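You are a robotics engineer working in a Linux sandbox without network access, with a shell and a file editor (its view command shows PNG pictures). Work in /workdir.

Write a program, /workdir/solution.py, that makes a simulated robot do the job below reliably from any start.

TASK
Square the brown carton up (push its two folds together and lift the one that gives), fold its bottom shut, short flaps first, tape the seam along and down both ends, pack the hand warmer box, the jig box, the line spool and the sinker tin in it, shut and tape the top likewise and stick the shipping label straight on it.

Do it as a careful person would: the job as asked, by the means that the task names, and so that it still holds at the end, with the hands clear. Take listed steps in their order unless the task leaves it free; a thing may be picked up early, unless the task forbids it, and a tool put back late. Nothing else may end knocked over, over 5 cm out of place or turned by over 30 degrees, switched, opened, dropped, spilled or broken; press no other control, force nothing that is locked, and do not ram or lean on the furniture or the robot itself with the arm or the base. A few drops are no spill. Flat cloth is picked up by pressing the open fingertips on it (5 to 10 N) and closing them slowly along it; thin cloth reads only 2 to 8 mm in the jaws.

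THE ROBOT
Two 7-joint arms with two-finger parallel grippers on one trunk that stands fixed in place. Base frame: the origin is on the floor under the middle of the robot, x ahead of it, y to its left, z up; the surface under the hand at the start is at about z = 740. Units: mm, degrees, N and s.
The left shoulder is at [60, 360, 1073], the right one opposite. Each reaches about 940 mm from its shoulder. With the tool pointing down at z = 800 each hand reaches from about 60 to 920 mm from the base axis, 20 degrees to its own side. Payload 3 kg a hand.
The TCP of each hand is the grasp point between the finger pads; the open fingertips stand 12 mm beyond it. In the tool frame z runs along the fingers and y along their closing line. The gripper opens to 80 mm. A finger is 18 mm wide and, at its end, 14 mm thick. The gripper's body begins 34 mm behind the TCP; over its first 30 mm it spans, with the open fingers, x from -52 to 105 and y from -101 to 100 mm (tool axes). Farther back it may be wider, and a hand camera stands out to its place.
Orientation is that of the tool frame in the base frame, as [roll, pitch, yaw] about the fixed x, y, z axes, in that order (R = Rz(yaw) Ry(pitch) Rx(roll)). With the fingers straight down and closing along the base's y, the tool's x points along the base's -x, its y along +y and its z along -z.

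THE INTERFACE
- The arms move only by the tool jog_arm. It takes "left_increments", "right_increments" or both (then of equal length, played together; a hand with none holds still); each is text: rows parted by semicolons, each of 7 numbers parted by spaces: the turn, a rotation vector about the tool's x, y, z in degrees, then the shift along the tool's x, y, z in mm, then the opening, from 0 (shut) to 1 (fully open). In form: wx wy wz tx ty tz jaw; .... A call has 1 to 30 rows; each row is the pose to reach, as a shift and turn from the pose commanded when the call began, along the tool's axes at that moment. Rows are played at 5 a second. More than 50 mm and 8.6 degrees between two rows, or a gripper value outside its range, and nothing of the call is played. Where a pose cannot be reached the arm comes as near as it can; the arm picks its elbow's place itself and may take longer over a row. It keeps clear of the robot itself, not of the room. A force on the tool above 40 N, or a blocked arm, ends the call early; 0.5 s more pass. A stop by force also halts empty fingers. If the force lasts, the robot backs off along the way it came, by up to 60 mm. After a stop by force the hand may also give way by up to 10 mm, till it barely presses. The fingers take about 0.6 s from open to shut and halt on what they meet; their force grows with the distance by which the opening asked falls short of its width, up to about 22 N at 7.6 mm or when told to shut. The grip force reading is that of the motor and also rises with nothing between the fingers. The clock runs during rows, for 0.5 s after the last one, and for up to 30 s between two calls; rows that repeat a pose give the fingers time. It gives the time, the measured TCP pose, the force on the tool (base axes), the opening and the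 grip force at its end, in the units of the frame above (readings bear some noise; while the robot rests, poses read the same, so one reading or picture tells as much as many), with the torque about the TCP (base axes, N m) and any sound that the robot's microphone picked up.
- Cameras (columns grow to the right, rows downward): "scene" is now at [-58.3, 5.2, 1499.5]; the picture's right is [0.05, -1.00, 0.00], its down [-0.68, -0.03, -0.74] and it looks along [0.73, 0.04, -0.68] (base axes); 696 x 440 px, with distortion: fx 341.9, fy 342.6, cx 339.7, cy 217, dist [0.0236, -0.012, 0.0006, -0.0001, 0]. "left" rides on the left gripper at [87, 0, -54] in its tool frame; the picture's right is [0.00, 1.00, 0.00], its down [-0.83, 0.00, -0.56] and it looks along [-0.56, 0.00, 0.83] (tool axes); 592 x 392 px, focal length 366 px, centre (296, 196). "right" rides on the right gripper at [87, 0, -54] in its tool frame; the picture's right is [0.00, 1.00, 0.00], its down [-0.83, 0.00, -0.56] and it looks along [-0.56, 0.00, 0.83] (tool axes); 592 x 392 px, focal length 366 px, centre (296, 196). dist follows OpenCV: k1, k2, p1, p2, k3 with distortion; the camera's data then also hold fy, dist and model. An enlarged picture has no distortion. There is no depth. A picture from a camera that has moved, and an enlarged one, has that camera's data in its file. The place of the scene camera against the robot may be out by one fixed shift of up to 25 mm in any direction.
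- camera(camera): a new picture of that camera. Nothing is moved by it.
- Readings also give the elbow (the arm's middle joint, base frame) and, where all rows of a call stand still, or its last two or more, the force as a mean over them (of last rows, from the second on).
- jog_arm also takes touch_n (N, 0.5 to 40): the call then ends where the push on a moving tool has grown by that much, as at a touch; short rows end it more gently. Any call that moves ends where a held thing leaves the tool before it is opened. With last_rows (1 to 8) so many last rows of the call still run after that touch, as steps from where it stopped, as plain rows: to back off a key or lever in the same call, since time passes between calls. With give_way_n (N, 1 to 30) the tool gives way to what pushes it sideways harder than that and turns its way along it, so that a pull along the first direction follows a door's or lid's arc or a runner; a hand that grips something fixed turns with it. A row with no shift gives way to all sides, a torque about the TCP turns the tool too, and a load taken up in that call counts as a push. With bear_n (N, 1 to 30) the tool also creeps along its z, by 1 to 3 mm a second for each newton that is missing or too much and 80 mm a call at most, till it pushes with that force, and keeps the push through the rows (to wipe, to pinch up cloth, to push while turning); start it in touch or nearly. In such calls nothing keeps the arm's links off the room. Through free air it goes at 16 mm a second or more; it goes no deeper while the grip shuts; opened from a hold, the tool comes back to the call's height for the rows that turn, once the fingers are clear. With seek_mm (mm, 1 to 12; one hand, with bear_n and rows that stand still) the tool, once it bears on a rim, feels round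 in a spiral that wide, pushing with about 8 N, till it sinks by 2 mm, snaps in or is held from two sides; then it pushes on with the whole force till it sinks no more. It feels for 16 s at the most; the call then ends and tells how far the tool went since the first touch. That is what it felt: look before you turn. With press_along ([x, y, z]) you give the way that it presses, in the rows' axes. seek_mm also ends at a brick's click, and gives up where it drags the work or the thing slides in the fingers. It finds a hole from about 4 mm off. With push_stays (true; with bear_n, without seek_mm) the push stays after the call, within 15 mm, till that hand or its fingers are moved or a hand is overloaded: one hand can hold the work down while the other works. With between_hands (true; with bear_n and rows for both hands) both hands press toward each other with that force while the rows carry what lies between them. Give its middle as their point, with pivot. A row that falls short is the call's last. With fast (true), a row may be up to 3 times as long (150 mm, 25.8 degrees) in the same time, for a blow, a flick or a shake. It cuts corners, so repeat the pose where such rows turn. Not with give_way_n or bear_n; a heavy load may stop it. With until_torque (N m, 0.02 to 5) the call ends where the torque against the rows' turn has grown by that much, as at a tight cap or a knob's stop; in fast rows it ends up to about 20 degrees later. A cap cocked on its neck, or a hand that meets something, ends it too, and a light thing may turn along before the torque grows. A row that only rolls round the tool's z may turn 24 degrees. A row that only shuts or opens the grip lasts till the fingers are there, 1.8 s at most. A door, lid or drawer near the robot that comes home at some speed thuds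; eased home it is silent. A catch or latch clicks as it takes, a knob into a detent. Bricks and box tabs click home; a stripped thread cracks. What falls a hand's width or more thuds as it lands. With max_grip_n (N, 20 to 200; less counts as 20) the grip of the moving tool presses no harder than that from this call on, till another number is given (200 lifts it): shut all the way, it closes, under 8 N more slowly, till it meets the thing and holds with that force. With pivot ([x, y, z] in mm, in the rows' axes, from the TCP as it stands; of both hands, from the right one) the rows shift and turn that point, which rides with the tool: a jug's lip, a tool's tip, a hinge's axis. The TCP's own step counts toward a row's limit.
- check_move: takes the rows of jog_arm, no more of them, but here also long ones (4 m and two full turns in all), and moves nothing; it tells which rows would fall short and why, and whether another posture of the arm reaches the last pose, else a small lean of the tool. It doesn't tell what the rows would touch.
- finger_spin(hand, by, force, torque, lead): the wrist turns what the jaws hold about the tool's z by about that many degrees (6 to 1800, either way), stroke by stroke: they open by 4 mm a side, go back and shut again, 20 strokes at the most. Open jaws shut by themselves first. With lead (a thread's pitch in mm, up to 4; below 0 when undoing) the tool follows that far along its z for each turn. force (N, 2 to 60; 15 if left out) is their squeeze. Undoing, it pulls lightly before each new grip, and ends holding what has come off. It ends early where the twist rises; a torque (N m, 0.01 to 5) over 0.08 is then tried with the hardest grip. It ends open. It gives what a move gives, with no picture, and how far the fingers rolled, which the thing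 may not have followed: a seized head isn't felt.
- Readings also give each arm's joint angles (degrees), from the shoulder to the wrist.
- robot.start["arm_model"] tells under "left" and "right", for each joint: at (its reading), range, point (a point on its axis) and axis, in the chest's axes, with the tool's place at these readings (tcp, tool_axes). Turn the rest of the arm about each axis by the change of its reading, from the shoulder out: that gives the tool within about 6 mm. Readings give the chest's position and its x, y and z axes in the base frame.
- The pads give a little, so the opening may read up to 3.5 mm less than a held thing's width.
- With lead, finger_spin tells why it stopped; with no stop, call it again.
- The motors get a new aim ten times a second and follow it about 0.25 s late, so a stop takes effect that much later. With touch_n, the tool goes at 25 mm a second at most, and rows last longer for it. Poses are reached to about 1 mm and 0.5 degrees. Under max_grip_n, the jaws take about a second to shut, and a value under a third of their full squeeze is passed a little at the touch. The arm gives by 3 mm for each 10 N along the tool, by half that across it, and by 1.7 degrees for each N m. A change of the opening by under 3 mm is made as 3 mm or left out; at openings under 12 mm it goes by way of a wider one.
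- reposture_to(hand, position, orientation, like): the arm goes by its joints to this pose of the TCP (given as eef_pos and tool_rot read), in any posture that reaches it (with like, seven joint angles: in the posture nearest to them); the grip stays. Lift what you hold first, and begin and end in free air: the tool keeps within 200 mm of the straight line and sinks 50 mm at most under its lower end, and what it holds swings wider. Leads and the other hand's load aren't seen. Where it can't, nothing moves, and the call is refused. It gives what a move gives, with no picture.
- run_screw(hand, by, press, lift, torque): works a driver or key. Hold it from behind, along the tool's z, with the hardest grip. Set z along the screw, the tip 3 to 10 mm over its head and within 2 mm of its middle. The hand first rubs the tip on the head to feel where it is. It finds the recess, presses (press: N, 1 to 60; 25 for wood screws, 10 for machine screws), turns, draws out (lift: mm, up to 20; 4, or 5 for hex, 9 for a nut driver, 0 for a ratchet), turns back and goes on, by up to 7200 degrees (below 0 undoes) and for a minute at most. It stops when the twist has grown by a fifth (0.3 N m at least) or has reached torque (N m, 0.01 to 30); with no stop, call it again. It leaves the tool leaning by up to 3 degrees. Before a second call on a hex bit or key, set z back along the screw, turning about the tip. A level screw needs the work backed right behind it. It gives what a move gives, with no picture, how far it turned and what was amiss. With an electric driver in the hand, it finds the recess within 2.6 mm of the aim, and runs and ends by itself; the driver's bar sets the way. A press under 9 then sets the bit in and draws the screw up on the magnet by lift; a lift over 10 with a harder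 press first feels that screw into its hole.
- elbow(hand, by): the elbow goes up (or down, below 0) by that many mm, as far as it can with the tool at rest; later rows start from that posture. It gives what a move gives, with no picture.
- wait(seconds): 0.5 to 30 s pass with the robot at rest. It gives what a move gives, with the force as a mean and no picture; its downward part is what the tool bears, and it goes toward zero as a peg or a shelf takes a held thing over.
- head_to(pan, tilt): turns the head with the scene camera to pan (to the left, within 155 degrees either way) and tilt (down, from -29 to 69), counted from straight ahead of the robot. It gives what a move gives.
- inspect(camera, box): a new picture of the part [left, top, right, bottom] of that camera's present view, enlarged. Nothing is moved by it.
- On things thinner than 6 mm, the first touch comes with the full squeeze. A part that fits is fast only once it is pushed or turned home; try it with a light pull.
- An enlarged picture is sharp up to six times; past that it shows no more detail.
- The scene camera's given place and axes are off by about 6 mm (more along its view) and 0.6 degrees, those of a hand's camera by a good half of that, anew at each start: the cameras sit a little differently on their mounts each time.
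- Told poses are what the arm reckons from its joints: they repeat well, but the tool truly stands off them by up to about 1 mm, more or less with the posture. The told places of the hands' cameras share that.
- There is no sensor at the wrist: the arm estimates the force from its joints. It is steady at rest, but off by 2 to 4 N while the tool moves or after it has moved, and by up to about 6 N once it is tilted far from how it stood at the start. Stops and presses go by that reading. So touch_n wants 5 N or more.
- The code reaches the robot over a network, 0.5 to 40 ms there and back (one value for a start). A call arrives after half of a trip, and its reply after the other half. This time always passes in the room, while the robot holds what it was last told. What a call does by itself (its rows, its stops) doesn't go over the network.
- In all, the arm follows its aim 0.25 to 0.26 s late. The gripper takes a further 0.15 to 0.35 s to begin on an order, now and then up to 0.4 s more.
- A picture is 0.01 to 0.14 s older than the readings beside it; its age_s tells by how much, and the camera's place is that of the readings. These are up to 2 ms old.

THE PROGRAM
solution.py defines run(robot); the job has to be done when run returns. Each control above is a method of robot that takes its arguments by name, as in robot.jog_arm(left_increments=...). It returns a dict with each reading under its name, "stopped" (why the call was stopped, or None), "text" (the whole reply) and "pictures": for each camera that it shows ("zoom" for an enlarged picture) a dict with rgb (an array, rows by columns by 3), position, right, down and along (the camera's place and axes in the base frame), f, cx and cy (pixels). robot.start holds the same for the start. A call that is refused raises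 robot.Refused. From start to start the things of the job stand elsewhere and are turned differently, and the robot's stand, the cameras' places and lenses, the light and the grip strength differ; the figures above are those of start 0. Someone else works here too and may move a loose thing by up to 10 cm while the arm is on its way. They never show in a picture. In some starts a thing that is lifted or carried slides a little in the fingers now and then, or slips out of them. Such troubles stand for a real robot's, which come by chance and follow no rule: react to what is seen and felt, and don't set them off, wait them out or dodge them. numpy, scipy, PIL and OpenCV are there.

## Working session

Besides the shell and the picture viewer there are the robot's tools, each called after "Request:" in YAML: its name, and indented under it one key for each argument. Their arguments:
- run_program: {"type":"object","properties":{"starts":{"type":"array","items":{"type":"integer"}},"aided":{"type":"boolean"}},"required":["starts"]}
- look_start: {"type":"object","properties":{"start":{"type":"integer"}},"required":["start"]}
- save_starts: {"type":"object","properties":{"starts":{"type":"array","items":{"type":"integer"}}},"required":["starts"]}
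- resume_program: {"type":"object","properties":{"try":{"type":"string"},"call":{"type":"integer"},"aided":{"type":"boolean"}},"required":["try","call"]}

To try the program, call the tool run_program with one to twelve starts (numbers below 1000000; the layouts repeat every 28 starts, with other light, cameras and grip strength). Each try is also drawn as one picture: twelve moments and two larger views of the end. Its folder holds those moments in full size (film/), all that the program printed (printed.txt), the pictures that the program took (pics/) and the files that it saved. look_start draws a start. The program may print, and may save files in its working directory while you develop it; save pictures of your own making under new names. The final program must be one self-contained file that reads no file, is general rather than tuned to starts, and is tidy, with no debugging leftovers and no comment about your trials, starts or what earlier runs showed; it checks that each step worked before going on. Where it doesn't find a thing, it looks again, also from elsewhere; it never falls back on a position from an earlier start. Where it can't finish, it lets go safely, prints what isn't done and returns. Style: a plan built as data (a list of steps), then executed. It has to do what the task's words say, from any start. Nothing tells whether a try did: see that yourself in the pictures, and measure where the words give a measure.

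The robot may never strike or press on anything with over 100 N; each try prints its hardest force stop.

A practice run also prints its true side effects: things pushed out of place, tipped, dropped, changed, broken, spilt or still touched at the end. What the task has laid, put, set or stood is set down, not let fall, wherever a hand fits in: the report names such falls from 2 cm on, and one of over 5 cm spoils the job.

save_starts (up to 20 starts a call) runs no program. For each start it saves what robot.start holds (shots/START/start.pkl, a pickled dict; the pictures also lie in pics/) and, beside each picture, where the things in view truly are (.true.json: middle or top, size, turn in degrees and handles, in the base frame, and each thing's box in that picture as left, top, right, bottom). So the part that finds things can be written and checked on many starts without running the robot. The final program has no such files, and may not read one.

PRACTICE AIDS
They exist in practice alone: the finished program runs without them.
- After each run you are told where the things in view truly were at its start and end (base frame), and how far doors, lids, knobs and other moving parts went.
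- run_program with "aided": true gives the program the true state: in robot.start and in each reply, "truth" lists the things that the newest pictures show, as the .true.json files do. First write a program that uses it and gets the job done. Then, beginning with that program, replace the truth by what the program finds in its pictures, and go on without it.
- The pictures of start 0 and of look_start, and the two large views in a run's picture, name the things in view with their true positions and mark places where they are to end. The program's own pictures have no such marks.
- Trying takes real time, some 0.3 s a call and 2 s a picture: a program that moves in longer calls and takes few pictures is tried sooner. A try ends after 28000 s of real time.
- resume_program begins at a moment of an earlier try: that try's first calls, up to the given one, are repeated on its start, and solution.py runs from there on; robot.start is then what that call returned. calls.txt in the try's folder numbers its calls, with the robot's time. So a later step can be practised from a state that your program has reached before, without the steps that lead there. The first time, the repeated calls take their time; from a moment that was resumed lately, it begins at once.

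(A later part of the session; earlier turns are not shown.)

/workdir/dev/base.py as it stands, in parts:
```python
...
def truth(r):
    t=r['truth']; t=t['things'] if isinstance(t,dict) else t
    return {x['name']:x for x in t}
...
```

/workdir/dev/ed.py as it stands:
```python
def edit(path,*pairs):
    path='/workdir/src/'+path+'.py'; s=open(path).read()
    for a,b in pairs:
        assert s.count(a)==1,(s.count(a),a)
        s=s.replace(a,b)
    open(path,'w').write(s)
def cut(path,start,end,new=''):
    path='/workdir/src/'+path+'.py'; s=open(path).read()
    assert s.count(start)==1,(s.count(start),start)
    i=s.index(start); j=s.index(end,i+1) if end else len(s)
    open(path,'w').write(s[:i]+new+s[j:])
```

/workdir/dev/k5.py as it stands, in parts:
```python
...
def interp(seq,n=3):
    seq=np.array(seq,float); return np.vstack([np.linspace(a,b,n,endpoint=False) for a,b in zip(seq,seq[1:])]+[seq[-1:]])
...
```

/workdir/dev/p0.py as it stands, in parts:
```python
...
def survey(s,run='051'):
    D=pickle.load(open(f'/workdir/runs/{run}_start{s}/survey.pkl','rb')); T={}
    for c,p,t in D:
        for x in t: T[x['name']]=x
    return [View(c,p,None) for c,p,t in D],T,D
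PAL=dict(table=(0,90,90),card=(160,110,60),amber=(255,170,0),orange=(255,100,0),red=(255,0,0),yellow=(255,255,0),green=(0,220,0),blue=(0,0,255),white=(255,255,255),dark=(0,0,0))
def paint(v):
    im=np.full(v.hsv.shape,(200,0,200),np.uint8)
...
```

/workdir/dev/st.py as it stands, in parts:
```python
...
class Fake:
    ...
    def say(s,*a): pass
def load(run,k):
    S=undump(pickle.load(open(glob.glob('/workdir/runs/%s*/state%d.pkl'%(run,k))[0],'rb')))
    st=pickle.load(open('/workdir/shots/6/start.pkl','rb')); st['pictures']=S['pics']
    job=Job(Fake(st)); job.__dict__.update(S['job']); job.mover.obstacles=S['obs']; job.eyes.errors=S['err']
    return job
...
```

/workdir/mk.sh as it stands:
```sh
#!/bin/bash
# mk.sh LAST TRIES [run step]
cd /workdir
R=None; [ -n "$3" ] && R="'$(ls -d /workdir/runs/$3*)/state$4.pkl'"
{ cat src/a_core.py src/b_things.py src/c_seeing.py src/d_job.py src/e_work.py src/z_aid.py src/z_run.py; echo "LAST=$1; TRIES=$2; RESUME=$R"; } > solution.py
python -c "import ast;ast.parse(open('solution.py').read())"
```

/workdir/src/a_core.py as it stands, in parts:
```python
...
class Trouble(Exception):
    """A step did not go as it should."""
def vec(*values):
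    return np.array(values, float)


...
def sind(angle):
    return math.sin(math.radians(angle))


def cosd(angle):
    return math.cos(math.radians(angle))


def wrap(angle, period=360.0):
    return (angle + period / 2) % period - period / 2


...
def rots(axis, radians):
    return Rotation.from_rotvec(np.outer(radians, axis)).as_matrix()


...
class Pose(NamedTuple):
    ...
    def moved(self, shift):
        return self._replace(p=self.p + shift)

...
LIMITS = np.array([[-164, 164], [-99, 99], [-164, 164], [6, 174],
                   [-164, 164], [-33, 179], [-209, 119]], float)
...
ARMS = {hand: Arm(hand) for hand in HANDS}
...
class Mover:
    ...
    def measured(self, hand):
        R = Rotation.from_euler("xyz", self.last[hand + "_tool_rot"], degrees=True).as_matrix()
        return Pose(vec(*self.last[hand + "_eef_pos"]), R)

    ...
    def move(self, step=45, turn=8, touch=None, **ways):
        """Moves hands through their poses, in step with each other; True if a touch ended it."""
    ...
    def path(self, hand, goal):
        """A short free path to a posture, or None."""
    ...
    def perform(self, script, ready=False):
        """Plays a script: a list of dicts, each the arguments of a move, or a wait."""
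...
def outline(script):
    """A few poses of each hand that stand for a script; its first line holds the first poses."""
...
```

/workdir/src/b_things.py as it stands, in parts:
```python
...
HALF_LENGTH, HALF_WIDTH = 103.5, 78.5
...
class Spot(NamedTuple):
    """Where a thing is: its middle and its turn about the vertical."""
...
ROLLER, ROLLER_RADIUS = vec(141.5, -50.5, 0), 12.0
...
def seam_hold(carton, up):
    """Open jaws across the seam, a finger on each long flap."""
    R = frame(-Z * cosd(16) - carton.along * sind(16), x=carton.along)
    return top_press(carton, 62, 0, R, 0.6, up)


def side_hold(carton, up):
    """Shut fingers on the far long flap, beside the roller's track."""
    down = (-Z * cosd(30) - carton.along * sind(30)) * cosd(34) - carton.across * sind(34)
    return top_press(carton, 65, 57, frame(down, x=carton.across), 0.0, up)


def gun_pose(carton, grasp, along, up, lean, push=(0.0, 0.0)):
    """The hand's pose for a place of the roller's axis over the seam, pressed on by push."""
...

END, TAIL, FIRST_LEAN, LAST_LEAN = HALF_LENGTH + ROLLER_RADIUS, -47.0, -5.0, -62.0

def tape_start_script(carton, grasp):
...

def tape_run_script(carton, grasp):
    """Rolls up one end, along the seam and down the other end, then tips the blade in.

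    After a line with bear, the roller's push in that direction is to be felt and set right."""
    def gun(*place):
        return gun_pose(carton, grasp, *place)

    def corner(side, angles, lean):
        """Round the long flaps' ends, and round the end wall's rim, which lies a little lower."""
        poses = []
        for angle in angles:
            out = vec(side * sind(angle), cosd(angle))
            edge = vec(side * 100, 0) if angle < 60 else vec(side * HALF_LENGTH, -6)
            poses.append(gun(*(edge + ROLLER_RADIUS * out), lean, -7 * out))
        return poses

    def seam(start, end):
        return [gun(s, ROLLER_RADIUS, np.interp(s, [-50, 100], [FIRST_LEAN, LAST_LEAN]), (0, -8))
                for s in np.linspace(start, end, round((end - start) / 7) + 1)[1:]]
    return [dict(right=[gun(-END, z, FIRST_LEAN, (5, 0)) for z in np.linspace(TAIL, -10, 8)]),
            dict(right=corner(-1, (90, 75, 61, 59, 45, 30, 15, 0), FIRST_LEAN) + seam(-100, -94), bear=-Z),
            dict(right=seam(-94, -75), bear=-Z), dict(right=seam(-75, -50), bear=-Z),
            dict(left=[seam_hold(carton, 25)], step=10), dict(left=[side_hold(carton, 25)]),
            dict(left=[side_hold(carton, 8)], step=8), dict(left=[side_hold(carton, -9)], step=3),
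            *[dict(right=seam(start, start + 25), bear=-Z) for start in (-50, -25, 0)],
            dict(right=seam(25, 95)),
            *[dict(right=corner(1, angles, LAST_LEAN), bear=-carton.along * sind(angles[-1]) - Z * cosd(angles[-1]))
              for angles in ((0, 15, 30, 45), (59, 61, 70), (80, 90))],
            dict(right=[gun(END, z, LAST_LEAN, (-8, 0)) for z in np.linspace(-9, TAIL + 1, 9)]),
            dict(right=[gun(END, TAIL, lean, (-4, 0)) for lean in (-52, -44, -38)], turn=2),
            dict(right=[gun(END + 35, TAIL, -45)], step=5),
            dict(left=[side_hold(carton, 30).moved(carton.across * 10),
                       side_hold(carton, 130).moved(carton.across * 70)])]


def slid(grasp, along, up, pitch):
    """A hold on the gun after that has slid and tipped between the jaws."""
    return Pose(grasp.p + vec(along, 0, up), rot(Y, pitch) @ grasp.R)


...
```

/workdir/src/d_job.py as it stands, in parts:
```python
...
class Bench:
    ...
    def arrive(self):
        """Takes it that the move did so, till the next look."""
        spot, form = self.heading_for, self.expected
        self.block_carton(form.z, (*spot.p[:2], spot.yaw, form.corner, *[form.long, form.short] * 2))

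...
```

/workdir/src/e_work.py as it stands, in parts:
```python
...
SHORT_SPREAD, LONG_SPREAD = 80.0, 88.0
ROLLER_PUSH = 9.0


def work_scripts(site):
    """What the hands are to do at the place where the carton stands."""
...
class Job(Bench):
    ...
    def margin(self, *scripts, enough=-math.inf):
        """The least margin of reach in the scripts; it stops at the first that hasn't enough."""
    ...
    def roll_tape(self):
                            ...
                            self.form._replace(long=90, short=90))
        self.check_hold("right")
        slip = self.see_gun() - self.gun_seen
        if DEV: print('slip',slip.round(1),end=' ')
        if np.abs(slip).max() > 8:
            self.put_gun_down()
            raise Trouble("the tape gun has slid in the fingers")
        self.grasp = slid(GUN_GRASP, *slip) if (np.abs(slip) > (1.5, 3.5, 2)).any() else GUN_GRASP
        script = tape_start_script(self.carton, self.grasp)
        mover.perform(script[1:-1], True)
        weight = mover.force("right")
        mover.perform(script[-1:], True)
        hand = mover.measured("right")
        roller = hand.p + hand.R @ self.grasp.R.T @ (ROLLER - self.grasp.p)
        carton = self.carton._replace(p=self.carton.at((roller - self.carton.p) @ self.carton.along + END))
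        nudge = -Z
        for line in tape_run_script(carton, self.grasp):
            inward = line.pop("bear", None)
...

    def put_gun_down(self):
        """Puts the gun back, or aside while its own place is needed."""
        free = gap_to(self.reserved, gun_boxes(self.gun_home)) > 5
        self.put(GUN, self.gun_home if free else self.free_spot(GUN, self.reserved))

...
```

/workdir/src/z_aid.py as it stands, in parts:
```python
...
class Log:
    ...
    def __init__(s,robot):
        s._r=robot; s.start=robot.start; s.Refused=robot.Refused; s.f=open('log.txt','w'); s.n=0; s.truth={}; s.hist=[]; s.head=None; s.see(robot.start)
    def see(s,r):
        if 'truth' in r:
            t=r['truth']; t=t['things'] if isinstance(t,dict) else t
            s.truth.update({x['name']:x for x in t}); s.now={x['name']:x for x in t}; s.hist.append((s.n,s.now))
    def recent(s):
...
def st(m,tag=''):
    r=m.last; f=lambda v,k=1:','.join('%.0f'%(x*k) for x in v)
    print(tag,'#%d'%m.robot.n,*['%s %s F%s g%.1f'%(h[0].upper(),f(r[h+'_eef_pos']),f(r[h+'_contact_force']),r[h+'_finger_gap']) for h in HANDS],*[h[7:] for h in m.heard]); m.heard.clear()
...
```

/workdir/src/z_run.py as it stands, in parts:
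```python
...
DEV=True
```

View /workdir/runs/059_start6/film.png

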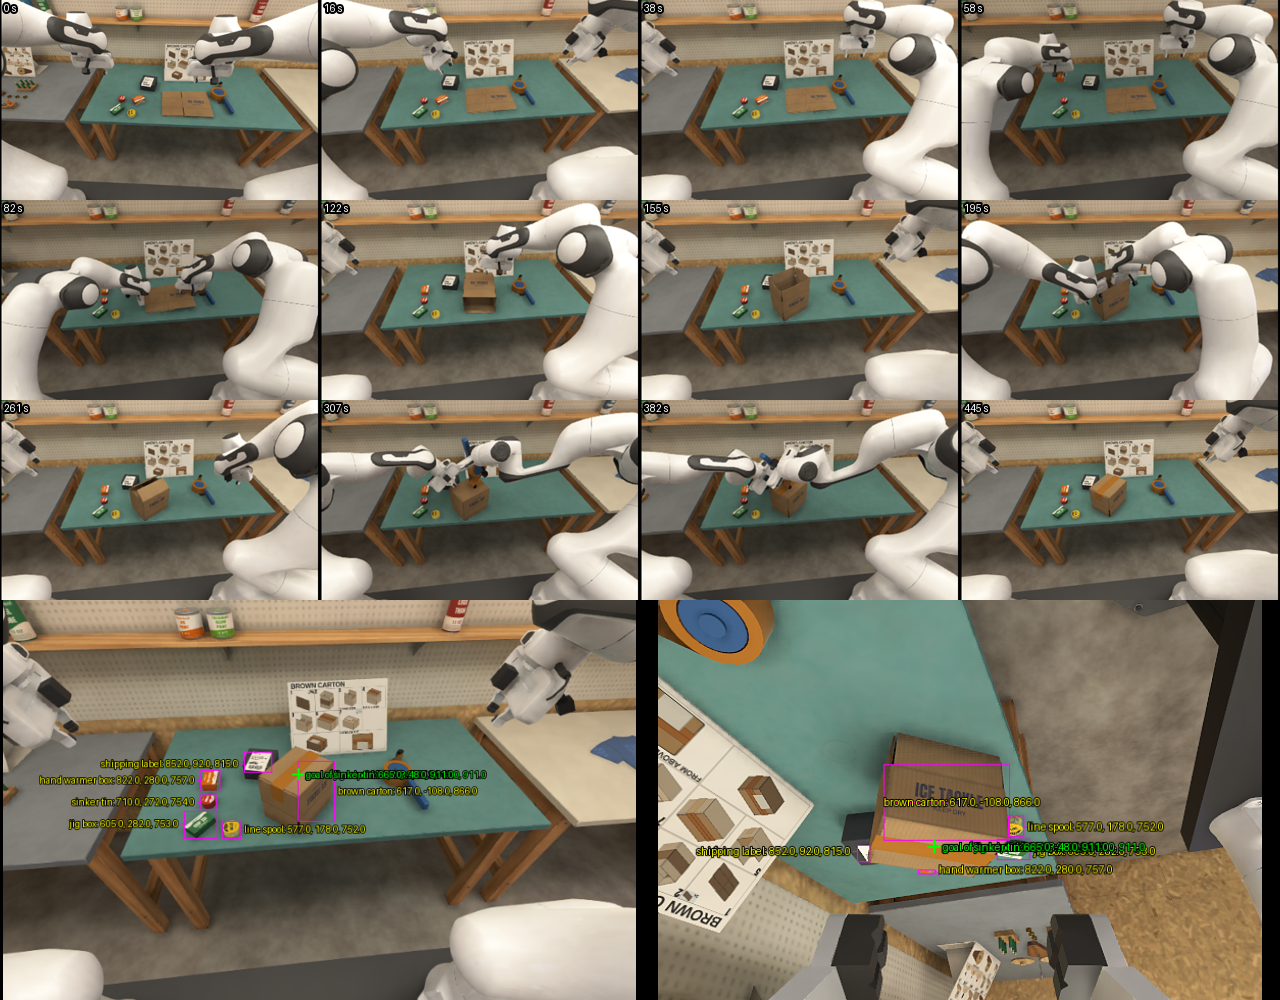

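```bash
cd /workdir; cat > dev/lg.sh <<'EOF'
#!/bin/bash
# lg.sh run from to : compact log
awk -v a=$2 -v b=$3 '/^[0-9]/{n=$1} n>=a&&n<=b' /workdir/runs/$1*/log.txt | grep -v "^# sat \|^[0-9]* t[0-9]* \(rep\|ins\|cam\)\|${4:-^# SEEN}" | sed 's/ q[-0-9,]*//g; s/ t[0-9]* jog//; s/(the readings.*//; s/ | $//' | cut -c1-170
EOF
chmod +x dev/lg.sh; dev/lg.sh 059_start8 50 78 xxx; echo; dev/lg.sh 059_start8 255 391 | grep -v "g80 R" | tail -60
```

```text
# SEEN line spool [-0.2  1.   0. ] -0.1
52 l4 | L 749,36,804 F1,-1,1 g78 R 620,-615,1076 F1,-1,0 g80
53 l1 | L 749,36,764 F0,-0,2 g78 R 620,-615,1076 F1,-0,0 g80
54 l4 | L 749,36,764 F0,-0,2 g52 R 620,-615,1076 F2,-0,0 g80
55 l4 | L 749,36,794 F1,-1,-1 g52 R 620,-615,1076 F1,-1,1 g80
56 l4 | L 749,36,894 F2,-1,-0 g52 R 620,-615,1076 F1,-0,2 g80
58 l4 | L 760,100,794 F-0,-0,1 g52 R 620,-615,1076 F1,0,2 g80
59 l1 | L 760,100,764 F0,-0,3 g52 R 620,-615,1076 F1,1,2 g80
60 l4 | L 760,100,763 F-0,0,1 g78 R 620,-615,1076 F1,0,2 g80
# SEEN line spool [-1.  0.  0.] 0.0
61 l3 | L 760,100,803 F0,-0,-2 g78 R 620,-615,1076 F1,1,2 g80
62 l2 | L 760,101,893 F1,-0,0 g78 R 620,-615,1076 F1,-0,1 g80
# SEEN line spool [-0.9  1.5  0. ] 0.4
64 l4 | L 760,101,893 F1,-0,1 g74 R 620,-615,1076 F2,-0,1 g80
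# SEEN jig box [-1.7  1.   0. ] -0.2
68 l4 | L 520,-39,806 F0,0,2 g74 R 620,-615,1076 F1,-0,1 g80
69 l1 | L 520,-40,766 F1,-1,2 g74 R 620,-615,1076 F2,-0,0 g80
70 l4 | L 520,-40,766 F0,-1,2 g0 R 620,-615,1076 F2,-0,0 g80
# TROUBLE the jig box isn't in the fingers
71 l4 | L 520,-40,766 F1,-1,2 g40 R 620,-615,1076 F2,-0,0 g80
72 l9 | L 520,-40,926 F1,-1,-0 g40 R 620,-615,1076 F0,1,1 g80

312 r2 | L 457,-50,932 F-4,3,15 g48 R 551,-243,1062 F-1,1,-3 g22
313 r7 | L 456,-50,932 F-6,4,13 g48 R 541,-224,1062 F0,-3,-4 g22
314 r8 | L 456,-50,932 F-6,4,14 g48 R 541,-225,1098 F0,-2,-3 g22
315 r9 | L 457,-50,932 F-3,4,13 g48 R 536,-214,1119 F2,-6,4 g22
316 r3 | L 457,-50,932 F-4,2,11 g48 R 527,-198,1120 F3,-6,6 g23
317 r4 | L 457,-50,932 F-5,3,13 g48 R 515,-176,1122 F2,-5,6 g26
318 l4 | L 457,-51,958 F0,-1,0 g48 R 513,-172,1118 F-1,2,-5 g22
319 l13 | L 511,-17,964 F-2,0,2 g0 R 513,-172,1118 F-2,2,-4 g22 | heard: thud
320 l3 | L 511,-18,947 F-1,1,2 g0 R 513,-172,1118 F-2,2,-4 g22
321 l6 | L 510,-17,931 F-2,0,3 g0 R 513,-172,1118 F-2,2,-4 g22
322 r4 | L 511,-17,930 F-2,1,1 g0 R 485,-121,1118 F-1,-0,-4 g22
323 r1 | L 511,-17,930 F-2,0,1 g0 R 485,-122,1115 F-2,2,-6 g22
324 r1 | L 511,-17,930 F-2,1,1 g0 R 486,-121,1114 F-3,1,-5 g22
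325 r1 | L 511,-17,930 F-1,1,2 g0 R 486,-122,1111 F-2,1,-4 g22
326 r1 | L 511,-17,930 F-1,1,2 g0 R 485,-121,1110 F-1,1,-4 g22
327 r1 | L 511,-17,930 F-3,0,3 g0 R 485,-121,1107 F-4,1,-4 g22
328 r4 | L 511,-17,930 F-1,-0,1 g0 R 458,-71,1101 F-1,2,-5 g22
329 r1 | L 511,-17,930 F-1,0,1 g0 R 458,-71,1099 F-2,2,-4 g22
330 r1 | L 511,-17,930 F-1,0,1 g0 R 459,-71,1097 F-2,2,-4 g22
331 r1 | L 511,-17,930 F-1,0,1 g0 R 458,-71,1095 F-2,1,-4 g22
332 r1 | L 511,-17,930 F-1,0,1 g0 R 459,-70,1093 F-2,0,-4 g22
333 r1 | L 511,-17,930 F-1,0,2 g0 R 458,-71,1091 F-1,0,-4 g22
334 r4 | L 511,-17,930 F-2,-0,2 g0 R 432,-22,1080 F-1,2,-5 g22
335 r1 | L 511,-17,930 F-2,-0,2 g0 R 432,-21,1078 F-2,2,-4 g22
336 r1 | L 511,-17,930 F-2,-0,2 g0 R 432,-22,1076 F-1,1,-4 g22
337 r1 | L 511,-17,930 F-1,-0,2 g0 R 432,-22,1074 F-2,1,-4 g22
338 r1 | L 511,-17,930 F-2,-0,2 g0 R 432,-22,1072 F-2,1,-4 g22
339 r1 | L 511,-17,930 F-2,-0,3 g0 R 432,-21,1070 F-2,-0,-3 g22
340 r10 | L 511,-17,930 F-1,-1,2 g0 R 365,103,1013 F-1,0,-3 g22
341 r4 | L 511,-17,930 F-2,-1,1 g0 R 359,115,1010 F-2,-1,-4 g22
342 r1 | L 511,-17,930 F-2,-1,1 g0 R 360,113,1009 F-1,1,-4 g22
343 r1 | L 511,-17,930 F-2,-1,1 g0 R 361,112,1008 F-1,2,-4 g22
344 r1 | L 511,-17,930 F-2,-1,1 g0 R 360,111,1007 F-1,1,-4 g22
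345 r1 | L 511,-17,930 F-2,-1,1 g0 R 362,110,1005 F-1,0,-4 g22
346 r1 | L 511,-17,930 F-2,-1,1 g0 R 363,108,1004 F-2,1,-4 g22
347 r3 | L 511,-17,930 F-2,-1,1 g0 R 360,111,997 F-2,1,-4 g22
348 r1 | L 511,-17,930 F-1,-1,1 g0 R 361,110,996 F-2,1,-5 g22
349 r1 | L 511,-17,930 F-1,-1,1 g0 R 362,108,996 F-0,2,-3 g22
350 r1 | L 511,-17,930 F-1,-1,1 g0 R 363,107,994 F-2,2,-4 g22
351 r1 | L 511,-17,930 F-1,-1,1 g0 R 364,106,994 F-2,1,-4 g22
352 r1 | L 511,-17,930 F-1,-1,1 g0 R 365,104,994 F-2,1,-5 g22
353 r2 | L 511,-17,930 F-1,-1,1 g0 R 365,104,992 F-3,2,-4 g22
354 r1 | L 511,-17,930 F-1,-1,1 g0 R 365,102,992 F-2,1,-3 g22
355 r1 | L 511,-17,930 F-1,-1,1 g0 R 366,101,992 F-1,1,-4 g22
356 r1 | L 511,-17,930 F-1,-1,1 g0 R 367,99,991 F-3,1,-4 g22
357 r1 | L 511,-17,930 F-1,-1,1 g0 R 368,98,991 F-4,1,-5 g22
358 r1 | L 511,-17,930 F-1,-1,1 g0 R 369,96,992 F-2,1,-4 g22
359 r9 | L 511,-17,930 F-1,0,1 g0 R 369,96,952 F-1,0,-4 g22
360 r13 | L 511,-17,930 F-2,-1,1 g0 R 398,43,1000 F-2,0,-4 g22
361 r13 | L 511,-17,930 F-2,-1,2 g0 R 370,95,986 F-1,0,-4 g22
362 l4 | L 573,16,1068 F-1,0,3 g0 R 369,95,986 F-1,-1,-4 g22
372 r4 | L 466,383,1198 F-2,-0,1 g0 R 623,-661,807 F-2,0,-3 g22
373 r1 | L 466,382,1198 F-2,-0,2 g0 R 622,-662,775 F-2,2,-4 g22
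374 r4 | L 466,383,1198 F-1,-1,1 g0 R 624,-662,778 F-1,1,3 g48
375 r3 | L 466,382,1198 F-1,-1,1 g0 R 623,-661,816 F-2,0,-1 g48
376 r3 | L 466,382,1198 F-2,-0,1 g0 R 623,-661,946 F-2,-0,-1 g48
# TROUBLE the carton isn't as it should be
385 l4 | L 466,382,1198 F-1,-2,2 g40 R 466,-463,1199 F-1,1,-1 g48
# TROUBLE the carton isn't as it should be
# TROUBLE the carton isn't as it should be
```

View /workdir/runs/059_start8/film.png

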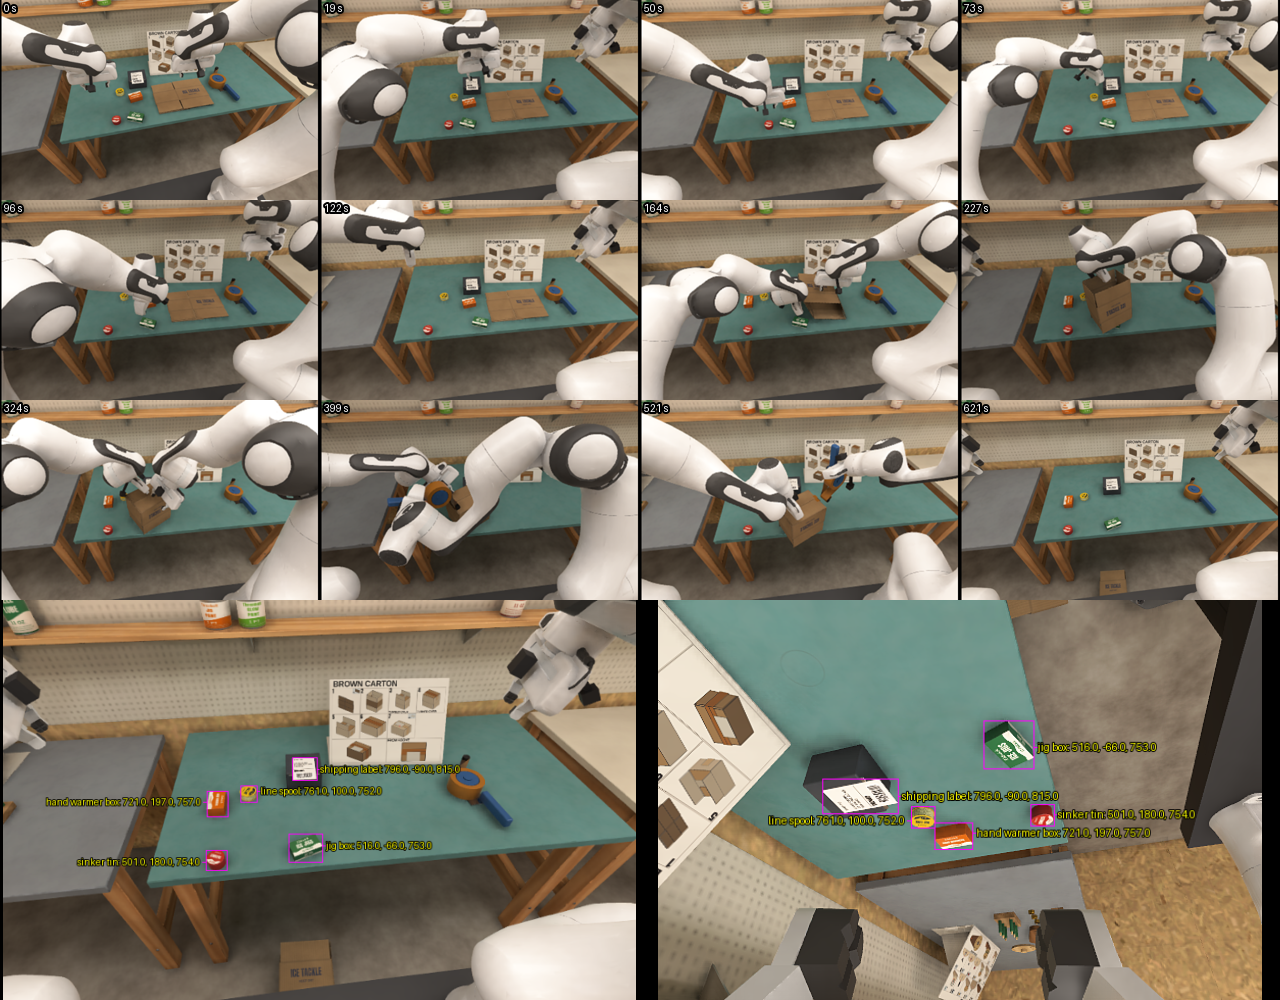

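```bash
cd /workdir; grep -n "SEEN jig\|^#   C\|STEP\|TROUBLE" runs/059_start8/log.txt | cut -d: -f2- | cut -c1-130 | head -40; echo; dev/lg.sh 059_start14 96 112; echo; grep "^#   C\|STEP\|TROUBLE\|SEEN ship" runs/059_start0/log.txt | cut -c1-140 | head -48
```

```text
# STEP 0 find the things
# SEEN jig box [-10.2  13.9   0. ] 0.5
#   C 644 -260 92 -2 -0 0 0 -0 err [-6.1 15.3] 1.9 in=605,-275,818/-90
# SEEN jig box [-0.8  0.6  0. ] -0.2
#   C 651 -275 90 1 -0 0 0 0 err [ 1.  -0.4] 0.3 in=605,-275,818/-90
# STEP 1 choose a place to work
# STEP 2 square the carton up
# SEEN jig box [-1.7  1.   0. ] -0.2
# TROUBLE the jig box isn't in the fingers
#   C 649 -276 90 1 -0 0 0 0 err [-1.1 -1.4] 0.4 in=605,-275,818/-90
#   C 621 -278 80 93 -0 0 -1 0 err [-0.9 -2.9] -0.2 in=578,-268,818/-100
# STEP 3 stand it bottom up
#   C 578 -57 118 91 -15 -2 6 -2 err [ 1.2 -9.9] 0.2 in=583,-45,922/-62
# STEP 4 fold the short bottom flaps
#   C 576 -61 117 91 -18 88 18 89 err [-2.9 -6.5] 1.0 in=585,-52,922/-64
# STEP 5 fold the long bottom flaps
#   C 576 -56 122 92 53 88 54 85 err [ 1.4 -3.1] -0.4 in=576,-53,911/-58
# STEP 6 tape the bottom
#   C 506 -50 102 93 90 90 90 90 err [-1.9 -2.5] 0.6 in=507,-46,909/-79
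# TROUBLE there is no tape on the seam at -70, the seam at -50, the left end
#   C 506 -50 102 94 90 90 90 90 err [-1.9 -2.2] 0.9 in=507,-46,909/-79
#   C 506 -50 102 94 90 90 90 90 err [-2.2 -2.5] 0.6 in=507,-46,909/-79
#   C 488 -109 118 94 90 90 90 90 err [-3.1 -3.7] 0.2 fbf=90 in=491,-105,911/-62 rbf=90
# TROUBLE the carton isn't as it should be
# TROUBLE the carton isn't as it should be
# TROUBLE the carton isn't as it should be

96 r5 | L 680,299,904 F1,-4,-0 g76 R 530,-531,807 F0,0,-2 g22
97 r1 | L 680,300,904 F1,-3,-0 g76 R 530,-531,777 F4,-1,2 g22
98 r4 | L 680,300,904 F1,-3,-0 g76 R 530,-531,777 F3,-2,1 g48
99 r3 | L 680,300,904 F1,-3,-0 g76 R 531,-531,816 F2,-1,-1 g48
100 r3 | L 680,299,904 F0,-3,1 g76 R 530,-531,945 F1,-1,-0 g48
102 l4 r4 | L 680,299,904 F1,-2,2 g60 R 530,-531,946 F1,-1,0 g80
109 l3 r3 | L 688,-45,785 F1,-4,-0 g60 R 721,-389,798 F0,-1,-1 g80 | stopped in row 3 (left hand): the force on the tool passed its limit at 40 N 
# TROUBLE stopped in row 3 (left hand): the force on the tool passed its limit at 40 N 
110 l9 | L 687,-39,944 F0,-5,2 g60 R 721,-389,800 F-1,1,-2 g80

# STEP 0 find the things
# SEEN shipping label [ 10.7 -22.1   0. ] -0.7
#   C 754 -200 89 2 -0 -0 -0 -0 err [  4.4 -25.1] -0.9 in=705,-175,818/-90
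# SEEN shipping label [-0.2 -0.5  0. ] -0.1
#   C 750 -176 90 1 -0 -0 0 0 err [-0.4 -1.1] 0.1 in=705,-175,818/-90
# STEP 1 choose a place to work
# STEP 2 square the carton up
#   C 750 -171 89 92 0 0 -1 0 err [ 1.1 -1.4] -0.1 in=704,-170,818/-91
# STEP 3 stand it bottom up
#   C 677 -53 125 92 0 -1 -0 1 err [ 2.8 -3.3] -0.2 in=674,-50,911/-55
# STEP 4 fold the short bottom flaps
#   C 676 -52 125 91 0 87 -0 87 err [ 1.6 -1.5] -0.4 in=675,-50,911/-55
# STEP 5 fold the long bottom flaps
#   C 676 -51 125 92 54 89 54 88 err [ 2.3 -2.6] -1.1 in=675,-50,911/-54
# STEP 6 tape the bottom
#   C 678 -51 125 92 90 90 90 90 err [ 1.7 -2.1] -1.0 in=676,-49,911/-54
# STEP 7 lay it on its side
#   C 689 -105 95 92 90 90 90 90 err [ 0.6 -4.5] 0.3 in=733,-96,819/-85
# STEP 8 stand it upright
#   C 680 -59 125 89 0 1 1 2 err [ 2.  -2.2] -0.1 in=679,-57,748/-55
# STEP 9 bend the short top flaps apart
#   C 681 -59 124 89 -0 -48 0 -46 err [ 1.7 -2.2] -0.6 in=679,-57,748/-55
# STEP 10 bend the long top flaps apart
#   C 687 -54 119 89 -50 -47 -53 -46 err [ 1.7 -2.7] -0.1 in=685,-51,748/-61
# STEP 11 pack the hand warmer box
#   C 687 -54 119 89 -50 -48 -52 -46 err [ 1.8 -2.8] -0.1 in=685,-51,748/-61
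# STEP 12 pack the jig box
#   C 687 -54 119 89 -50 -48 -52 -46 err [ 1.6 -2.6] -0.0 in=685,-51,748/-61
# STEP 13 pack the line spool
#   C 687 -54 119 89 -50 -48 -52 -46 err [ 1.  -2.9] -0.1 in=685,-51,748/-61
# STEP 14 pack the sinker tin
#   C 687 -54 119 89 -50 -47 -52 -46 err [ 1.1 -2.8] -0.1 in=685,-51,748/-61
# STEP 15 fold the short top flaps
#   C 686 -53 119 89 -50 88 -52 87 err [ 1.6 -1.8] 0.0 in=685,-51,748/-61
# STEP 16 fold the long top flaps
# TROUBLE the poses are out of reach
#   C 686 -53 119 89 -50 88 -52 87 err [ 1.6 -1.8] -0.0 in=685,-51,748/-61
# SEEN shipping label [ 0.  -1.4  0. ] -0.0
# TROUBLE the poses are out of reach
#   C 687 -53 119 89 -50 89 -52 87 err [ 1.7 -2. ] -0.0 in=685,-51,748/-61
# SEEN shipping label [-0.1 -1.3  0. ] -0.1
# SEEN shipping label [ 0.  -1.4  0. ] -0.0
# TROUBLE the poses are out of reach
#   C 686 -53 119 89 -50 90 -52 89 err [ 1.6 -1.7] -0.0 in=685,-51,748/-61
# SEEN shipping label [-0.1 -1.3  0. ] -0.1
# SEEN shipping label [ 0.  -1.4  0. ] -0.0
# TROUBLE the poses are out of reach
```

```bash
cd /workdir; cat > dev/roll2d.py <<'EOF'
import numpy as np, itertools
from math import sin,cos,radians as r
Rr=12.
def lever(lean):
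    x=np.array([sin(r(lean)),-cos(r(lean))]); y=np.array([-cos(r(lean)),-sin(r(lean))])
    return 189.5*x-32.5*y,x
def C(lean,k=2.97e-5,t=0.2):
    L,_=lever(lean); n=np.array([-L[1],L[0]]); return t*np.eye(2)+k*np.outer(n,n)
# offset curve of the profile (far half), by arc length
pts=[(s,Rr) for s in np.arange(40,100,0.1)]
A,B=np.array([100.,0]),np.array([103.5,-6])
c1=[A+Rr*np.array([sin(a),cos(a)]) for a in np.arange(0,1.57,0.008)]
c2=[B+Rr*np.array([sin(a),cos(a)]) for a in np.arange(0,1.57,0.008)]
pts+=[p for p in c1 if np.linalg.norm(p-B)>=Rr]+[p for p in c2 if np.linalg.norm(p-A)>=Rr]+[(115.5,z) for z in np.arange(-6,-60,-0.1)]
P=np.array(pts); T=np.gradient(P,axis=0); T/=np.linalg.norm(T,axis=1)[:,None]; N=np.column_stack([-T[:,1],T[:,0]])
def sim(path,err,e=0,k=2.97e-5):
    """path: list of (aim, lean); returns min normal force, max horizontal force, max torque, biggest jump"""
    i=None; lo=99; hx=0; tq=0; jump=0
    for (a0,l0),(a1,l1) in zip(path,path[1:]):
        for s in np.linspace(0,1,8,endpoint=False):
            l=l0+(l1-l0)*s; L,x=lever(l); a=a0+(a1-a0)*s+err+e*x; K=np.linalg.inv(C(l,k))
            d=P-a; E=np.einsum('ij,jk,ik->i',d,K,d)
            if i is None: i=int(E.argmin())
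            j=i
            while 0<j<len(P)-1 and min(E[j-1],E[j+1])<E[j]: j+=1 if E[j+1]<E[j-1] else -1
            F=d[min(i,j):max(i,j)+1]@K; f=(F*N[min(i,j):max(i,j)+1]).sum(1)
            jump=max(jump,abs(j-i)*.1); i=j
            lo=min(lo,f.min()); hx=max(hx,F[-1 if j>=i else 0,0]); tq=max(tq,abs(L[0]*F[-1,1]-L[1]*F[-1,0])/1000)
    return lo,hx,tq,jump
def pose(p,lean,out,f): return (np.array(p)-C(lean)@(f*np.array(out)),lean)
def make(leans,f=8,fw=8,angs=(0,15,30,45,59,61,75,90),pre=(80,95)):
    top=leans(0); path=[pose((s,Rr),top,(0,1),f) for s in pre]
    for a in angs:
        o=np.array([sin(r(a)),cos(r(a))]); path.append(pose((A if a<60 else B)+Rr*o,leans(a),o,f+(fw-f)*a/90))
    return path+[pose((115.5,z),leans(90) if z>-10 else -62,(1,0),fw) for z in (-9,-20,-40)]
def table(path,name):
    print(name)
    for ez in (2,0,-2):
        print('  ',*['%4.1f/%2.0f/%.1f'%sim(path,np.array([ex,ez]))[:3] for ex in (-4,-2,0,2,4)])
if __name__=='__main__':
    table(make(lambda a:-62,7,7),'old')
    table(make(lambda a:25-a*87/90,9,9),'rot 25..-62')
    table(make(lambda a:10-a*72/90,9,9),'rot 10..-62')
    table(make(lambda a:25-a*77/90,9,9),'rot 25..-52')
    table(make(lambda a:np.interp(a,[0,45,90],[25,0,-55]),9,9),'late')
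EOF
python dev/roll2d.py
```

```text
old
    0.8/ 5/7.4  0.8/48/2.1  0.1/10/0.8 -6.7/ 4/0.7 -14.6/ 3/0.7
    3.1/ 5/7.7  3.1/53/2.3  3.1/ 7/1.1 -2.6/ 5/1.1 -9.6/ 8/1.1
    5.4/ 5/8.1  5.4/52/2.2  5.4/ 9/1.4  1.4/ 9/1.4 -5.6/ 9/1.4
rot 25..-62
    5.3/ 5/7.2  5.3/ 5/7.2  5.3/36/1.9  3.1/ 7/0.7 -2.4/ 3/0.6
    9.0/ 5/7.5  9.0/12/1.5  7.1/ 9/1.1  4.6/ 7/1.0  1.7/ 3/1.0
   11.4/16/2.0  9.7/12/1.6  7.9/10/1.5  5.6/ 7/1.4  2.4/ 4/1.5
rot 10..-62
    2.8/ 5/7.2  2.8/ 5/7.2  2.8/36/1.6  2.0/ 7/0.7 -2.7/ 3/0.3
    9.0/ 5/7.5  9.0/ 5/7.5  6.7/ 9/1.1  3.9/ 7/0.7  1.0/ 3/0.7
   14.4/ 5/7.9  9.6/14/1.6  7.7/10/1.2  5.4/ 7/1.2  2.4/ 4/1.2
rot 25..-52
    5.3/ 5/7.2  5.3/ 5/7.2  5.3/10/1.3  3.9/ 7/0.9  2.0/ 4/0.6
    9.0/ 5/7.5  9.0/12/1.7  7.3/ 9/1.3  5.0/ 7/1.0  2.5/ 4/1.0
   11.4/15/2.1  9.8/12/1.7  8.1/ 9/1.5  5.6/ 7/1.4  2.5/ 5/1.5
late
    5.3/ 5/7.2  5.3/12/1.6  5.3/11/1.2  4.8/ 7/0.9  1.7/ 4/0.7
    9.0/15/2.0  9.0/12/1.7  7.7/ 9/1.4  5.6/ 7/1.2  2.5/ 4/1.0
   11.5/15/2.2  9.9/12/1.9  8.2/ 9/1.7  5.6/ 7/1.4  2.5/ 5/1.5
```

```bash
cd /workdir; cat > /tmp/a.py <<'EOF'
import sys; sys.path.insert(0,'/workdir/dev')
import roll2d as R, numpy as np
from roll2d import *
lv=R.lever
def mlever(l):
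    L,x=lv(l); return L*[-1,1],x*[-1,1]
R.lever=mlever
def first(fs,lean=-5):
    path=[R.pose((115.5,z),lean,(1,0),5) for z in (-40,-10)]
    for a in (90,75,61,59,45,30,15,0):
        o=np.array([sin(r(a)),cos(r(a))]); path.append(R.pose((A if a<60 else B)+Rr*o,lean,o,np.interp(a,[0,30,60,90],fs)))
    return path+[R.pose((94,Rr),lean,(0,1),fs[0])]
table(first([8,7,7,7]),'old'); table(first([15,12,7,5]),'new'); table(first([15,9,5,5]),'new2')
R.lever=lv
for ls in ([25,0,-55],[25,5,-45],[28,-5,-50]):
  table(make(lambda a:np.interp(a,[0,45,90],ls),9,9),str(ls))
EOF
python /tmp/a.py
```

```text
old
   -1.6/10/1.9 -1.6/ 8/1.6 -1.8/ 7/1.3 -3.1/ 5/1.0 -5.2/ 4/0.7
    6.8/10/1.9  5.2/ 8/1.6  3.7/ 7/1.3  2.1/ 5/1.1  0.6/ 4/0.8
    6.8/10/2.0  5.2/ 9/1.7  3.7/ 8/1.4  2.1/ 8/1.4  0.6/ 7/1.2
new
    3.8/ 8/1.6  3.8/ 7/1.3  3.7/ 5/1.0  2.1/ 4/0.7 -0.5/ 2/0.4
    6.8/10/1.8  5.2/ 8/1.5  3.7/ 7/1.2  2.1/ 6/1.0  0.6/ 6/0.9
    6.8/14/2.4  5.2/12/2.2  3.7/11/1.9  2.1/ 9/1.6  0.6/ 8/1.4
new2
    2.6/ 8/1.6  2.6/ 7/1.3  1.8/ 5/1.0 -0.6/ 3/0.7 -2.7/ 2/0.4
    6.3/ 8/1.6  4.6/ 7/1.3  2.8/ 6/1.0  0.9/ 6/1.0 -1.3/ 6/0.9
    6.8/14/2.4  5.2/12/2.2  3.7/11/1.9  2.1/ 9/1.6 -0.3/ 8/1.4
[25, 0, -55]
    5.3/ 5/7.2  5.3/12/1.6  5.3/11/1.2  4.8/ 7/0.9  1.7/ 4/0.7
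    9.0/15/2.0  9.0/12/1.7  7.7/ 9/1.4  5.6/ 7/1.2  2.5/ 4/1.0
   11.5/15/2.2  9.9/12/1.9  8.2/ 9/1.7  5.6/ 7/1.4  2.5/ 5/1.5
[25, 5, -45]
    5.3/ 5/7.2  5.3/12/1.8  5.3/10/1.4  5.2/ 8/1.1  2.5/ 5/0.8
    9.0/15/2.1  9.0/12/1.8  7.9/ 9/1.5  5.6/ 7/1.3  2.5/ 5/1.0
   11.8/15/2.2 10.0/12/2.0  8.4/ 9/1.7  5.6/ 7/1.5  2.5/ 6/1.5
[28, -5, -50]
    5.6/ 5/7.2  5.6/ 5/7.2  5.6/10/1.3  4.7/ 8/1.0  2.5/ 5/0.7
    8.9/ 5/7.5  8.9/12/1.7  7.6/ 9/1.3  5.6/ 7/1.1  2.5/ 5/1.1
   11.6/15/2.1  9.9/12/1.8  8.3/ 9/1.6  5.6/ 7/1.5  2.5/ 5/1.5
```

```bash
cd /workdir; cat > /tmp/e.py <<'EOF'
exec(open('/workdir/dev/ed.py').read())
edit('b_things',("END, TAIL, FIRST_LEAN, LAST_LEAN = HALF_LENGTH + ROLLER_RADIUS, -47.0, -5.0, -62.0",
"END, TAIL = HALF_LENGTH + ROLLER_RADIUS, -47.0\nFIRST_LEAN, SEAM_LEAN, LAST_LEAN = -5.0, 25.0, -62.0"))
cut('b_things','def tape_run_script','def slid(','''def tape_run_script(carton, grasp):
    """Rolls up one end, along the seam and down the other end, then tips the blade in.

    The gun leans against the face that it rolls on, so that the wrist's give keeps the push even.
    After a line with feel, the roller shows where the face with that normal truly is."""
    def gun(*place):
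        return gun_pose(carton, grasp, *place)

    def corner(side, leans, pushes):
        """Round the long flaps' ends, and round the end wall's rim, which lies a little lower."""
        poses = []
        for angle in (0, 10, 20, 30, 45, 59, 61, 75, 90)[::side]:
            out = vec(side * sind(angle), cosd(angle))
            edge = vec(side * 100, 0) if angle < 60 else vec(side * HALF_LENGTH, -6)
            lean, push = (np.interp(angle, (0, 45, 90), values) for values in (leans, pushes))
            poses.append(gun(*(edge + ROLLER_RADIUS * out), lean, -push * out))
        return poses

    def seam(start, end):
        return [gun(s, ROLLER_RADIUS, np.interp(s, [-96, -72], [FIRST_LEAN, SEAM_LEAN]),
                    (0, np.interp(s, [-96, -72], [-13, -9])))
                for s in np.linspace(start, end, round((end - start) / (4 if start < -75 else 8)) + 1)[1:]]
    return [dict(right=[gun(-END, z, FIRST_LEAN, (6, 0)) for z in np.linspace(TAIL, -10, 8)]),
            dict(right=corner(-1, [FIRST_LEAN] * 3, (15, 9, 6)) + seam(-100, -96), feel=Z),
            dict(right=seam(-96, -72), feel=Z), dict(right=seam(-72, -40)),
            dict(left=[seam_hold(carton, 25)], step=10), dict(left=[side_hold(carton, 25)]),
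            dict(left=[side_hold(carton, 8)], step=8), dict(left=[side_hold(carton, -9)], step=3),
            dict(right=seam(-40, 20), feel=Z), dict(right=seam(20, 92), feel=Z),
            dict(right=corner(1, (SEAM_LEAN, 3, -50), (9, 9, 9)) + [gun(END, -14, LAST_LEAN, (-9, 0))],
                 turn=4, feel=carton.along),
            dict(right=[gun(END, z, LAST_LEAN, (-8, 0)) for z in np.linspace(-18, TAIL + 1, 7)]),
            dict(right=[gun(END, TAIL, lean, (-4, 0)) for lean in (-52, -44, -38)], turn=2),
            dict(right=[gun(END + 35, TAIL, -45)], step=5),
            dict(left=[side_hold(carton, 30).moved(carton.across * 10),
                       side_hold(carton, 130).moved(carton.across * 70)])]


''')
cut('e_work','        script = tape_start_script(self.carton, self.grasp)\n','    def put_gun_down','''        mover.perform(tape_start_script(self.carton, self.grasp)[1:], True)
        carton = self.felt(self.carton, -self.carton.along)
        for k in range(len(tape_run_script(carton, self.grasp))):
            line = tape_run_script(carton, self.grasp)[k]
            normal = line.pop("feel", None)
            mover.move(**line)
            if normal is not None:
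                carton = self.felt(carton, normal)
        self.arrive()

    def felt(self, carton, normal):
        """The carton, shifted so that its face with this normal lies against the roller."""
        hand = self.mover.measured("right")
        roller = hand.p + hand.R @ self.grasp.R.T @ (ROLLER - self.grasp.p)
        beyond = (roller - carton.p) @ normal - (53 + ROLLER_RADIUS if normal[2] else END)
        if DEV: print('%.1f'%beyond,end=' ')
        carton = carton._replace(p=carton.p + normal * beyond)
        if math.dist(carton.p, self.carton.p) > 18:
            raise Trouble("the roller doesn't meet the carton")
        return carton

''')
edit('e_work',("ROLLER_PUSH = 9.0\n",""))
edit('z_aid',("            s.truth.update({x['name']:x for x in t});","""            for x in t:
                o=s.mv.setdefault(x['name'],x)
                if 'carton' not in x['name'] and 'centre' in x and (math.dist(o['centre'],x['centre'])>3 or abs(wrap(o['yaw']-x['yaw']))>3): s.mv[x['name']]=x; s.say('MOVED',x['name'],*x['centre'],x['yaw'])
            s.truth.update({x['name']:x for x in t});"""),("s.hist=[];","s.hist=[]; s.mv={};"))
EOF
python /tmp/e.py; cat dev/st.py; ./mk.sh 99 4
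cat > dev/mm.py <<'EOF'
exec(open('/workdir/dev/st.py').read())
job=load('059_start0',16); job.mover.obstacles={}
names=['longU','shortU','longI','shortI','sprL','sprS','p0','p1','p2','p3','tapeU','tapeI']
import sys
print('      ',*['%6s'%n for n in names])
for x,y,yaw in eval(sys.argv[1]):
    print('%d,%d,%d'%(x,y,yaw),*['%6.0f'%job.margin(s) for s in work_scripts(Spot(vec(x,y,0),yaw))])
EOF
python dev/mm.py "[(x,-60,yaw) for x,yaws in ((540,(110,118,125)),(590,(110,118,125)),(640,(115,122,130)),(685,(118,125,132))) for yaw in yaws]"
```

```text
import sys,glob; sys.path.insert(0,'/workdir')
exec(open('/workdir/solution.py').read())
class Fake:
    Refused=Exception
    def __init__(s,start): s.start=start; s.now={}
    def say(s,*a): pass
def load(run,k):
    S=undump(pickle.load(open(glob.glob('/workdir/runs/%s*/state%d.pkl'%(run,k))[0],'rb')))
    st=pickle.load(open('/workdir/shots/6/start.pkl','rb')); st['pictures']=S['pics']
    job=Job(Fake(st)); job.__dict__.update(S['job']); job.mover.obstacles=S['obs']; job.eyes.errors=S['err']
    return job
def pic(f):
    import json; from PIL import Image
    d=json.load(open(f[:-4]+'.json')); d['rgb']=np.array(Image.open(f).convert('RGB')); return d
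        longU shortU  longI shortI   sprL   sprS     p0     p1     p2     p3  tapeU  tapeI
540,-60,110     10     22     20     27     24     35     46     37     38     46     13     16
540,-60,118     12     18     22     22     23     34     46     36     34     46     10     15
540,-60,125     14     10     22     15     25     32     47     34     31     45      9      9
590,-60,110     17     23     23     29     24     37     47     41     38     47     14     18
590,-60,118     19     24     27     28     30     37     47     38     34     48     10     17
590,-60,125     22     15     30     22     34     36     45     35     31     47     10     12
640,-60,115     25     26     34     26     39     39     41     42     36     46     11     17
640,-60,122     27     27     38     30     37     37     37     39     33     47     12     12
640,-60,130     31     17     36     25     34     37     33     35     28     46      8      5
685,-60,118   -inf     30     24     31     40     40     22     40     15     42     13      2
685,-60,125     23     25     38     21     38     39     15     40     21     42      9      8
685,-60,132     35   -inf     37   -inf     34     31      3     39     24     42      2     -1
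```

```bash
cd /workdir; cat > /tmp/a.py <<'EOF'
exec(open('/workdir/dev/st.py').read())
job=load('059_start0',16); job.mover.obstacles={}
def slack(hand,pose):
    arm=ARMS[hand]; q7=np.radians(np.arange(*LIMITS[6],3))*arm.side
    d=np.linalg.norm(pose.p-(pose.R@rots(Z,-q7))@vec(-88,0,207)-arm.shoulder,axis=1)
    return 719-d.min()
names=['longU','shortU','longI','shortI','sprL','sprS','p0','p1','p2','p3','tapeU','tapeI']
for yaw in (112,118,125):
  print(yaw)
  for n,s in zip(names,work_scripts(Spot(vec(685,-60,0),yaw))):
    o=outline(s)
    for h in o:
        v=[slack(h,p) for p in o[h]]
        if min(v)<70: print('  ',n,h,*['%.0f'%x for x in v])
EOF
python /tmp/a.py
```

```text
112
   longU left -33 -32 -15 4 27 43 55 61 72 72 59 40
   longI left -1 12 27 35 45 53 60 67 75 75 60 30
   shortI right 68 81 86 90 93 98 101 103 107 108 108 105 101 83
   sprL left 100 101 98 82 67 54 43 36 36 57 74
   p0 left 25 29 26
   p1 left 67 64 59
   p2 left 3 7 5
   tapeU left 147 149 148 148 148 148 148 148 148 148 148 148 148 148 148 148 148 148 148 150 43 42 41 41 41 41 41 41 41 41 41 41 41 41 41 41 41 41 41 41 41 35 -19
   tapeI left 135 147 149 149 149 149 149 149 149 149 149 149 149 149 149 149 149 149 149 146 41 42 43 43 43 43 43 43 43 43 43 43 43 43 43 43 43 43 43 43 43 33 -30
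118
   longU left -9 -9 7 25 46 60 71 76 86 86 75 58
   shortU right 51 55 62 66 69 72 75 81 83 89 93 92 88 83 75
   longI left 20 32 46 53 62 70 76 82 89 89 76 48
   shortI right 43 57 63 68 71 78 82 86 92 94 94 89 83 63
   sprL left 114 115 112 98 84 72 62 55 55 74 91
   p0 left 17 22 19
   p1 left 73 69 63
   p2 left 9 13 10
   tapeU left 154 156 155 155 155 155 155 155 155 155 155 155 155 155 155 155 155 155 155 157 68 68 66 66 66 66 66 66 66 66 66 66 66 66 66 66 66 66 66 66 66 61 12
   tapeI left 142 155 156 156 156 156 156 156 156 156 156 156 156 156 156 156 156 156 156 153 67 68 69 69 69 69 69 69 69 69 69 69 69 69 69 69 69 69 69 69 69 59 0
125
   longU left 19 19 33 50 69 81 89 93 101 101 92 79
   shortU right 21 26 34 40 43 48 51 60 62 71 77 76 69 62 53
   longI left 45 57 69 75 83 89 94 100 105 105 94 69
   shortI right 15 29 37 43 47 56 61 66 75 78 78 70 62 40
   sprS right 72 81 79 73 67 62 57 54 54 62 58
   p0 left 9 14 11
   p1 left 78 74 68
   p2 left 16 19 16
   tapeU left 161 163 162 162 162 162 162 162 162 162 162 162 162 162 162 162 162 162 162 164 98 97 95 95 95 95 95 95 95 95 95 95 95 95 95 95 95 95 95 95 95 92 48
   tapeI left 149 162 163 163 163 163 163 163 163 163 163 163 163 163 163 163 163 163 163 160 97 98 98 98 98 98 98 98 98 98 98 98 98 98 98 98 98 98 98 98 98 90 36
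```

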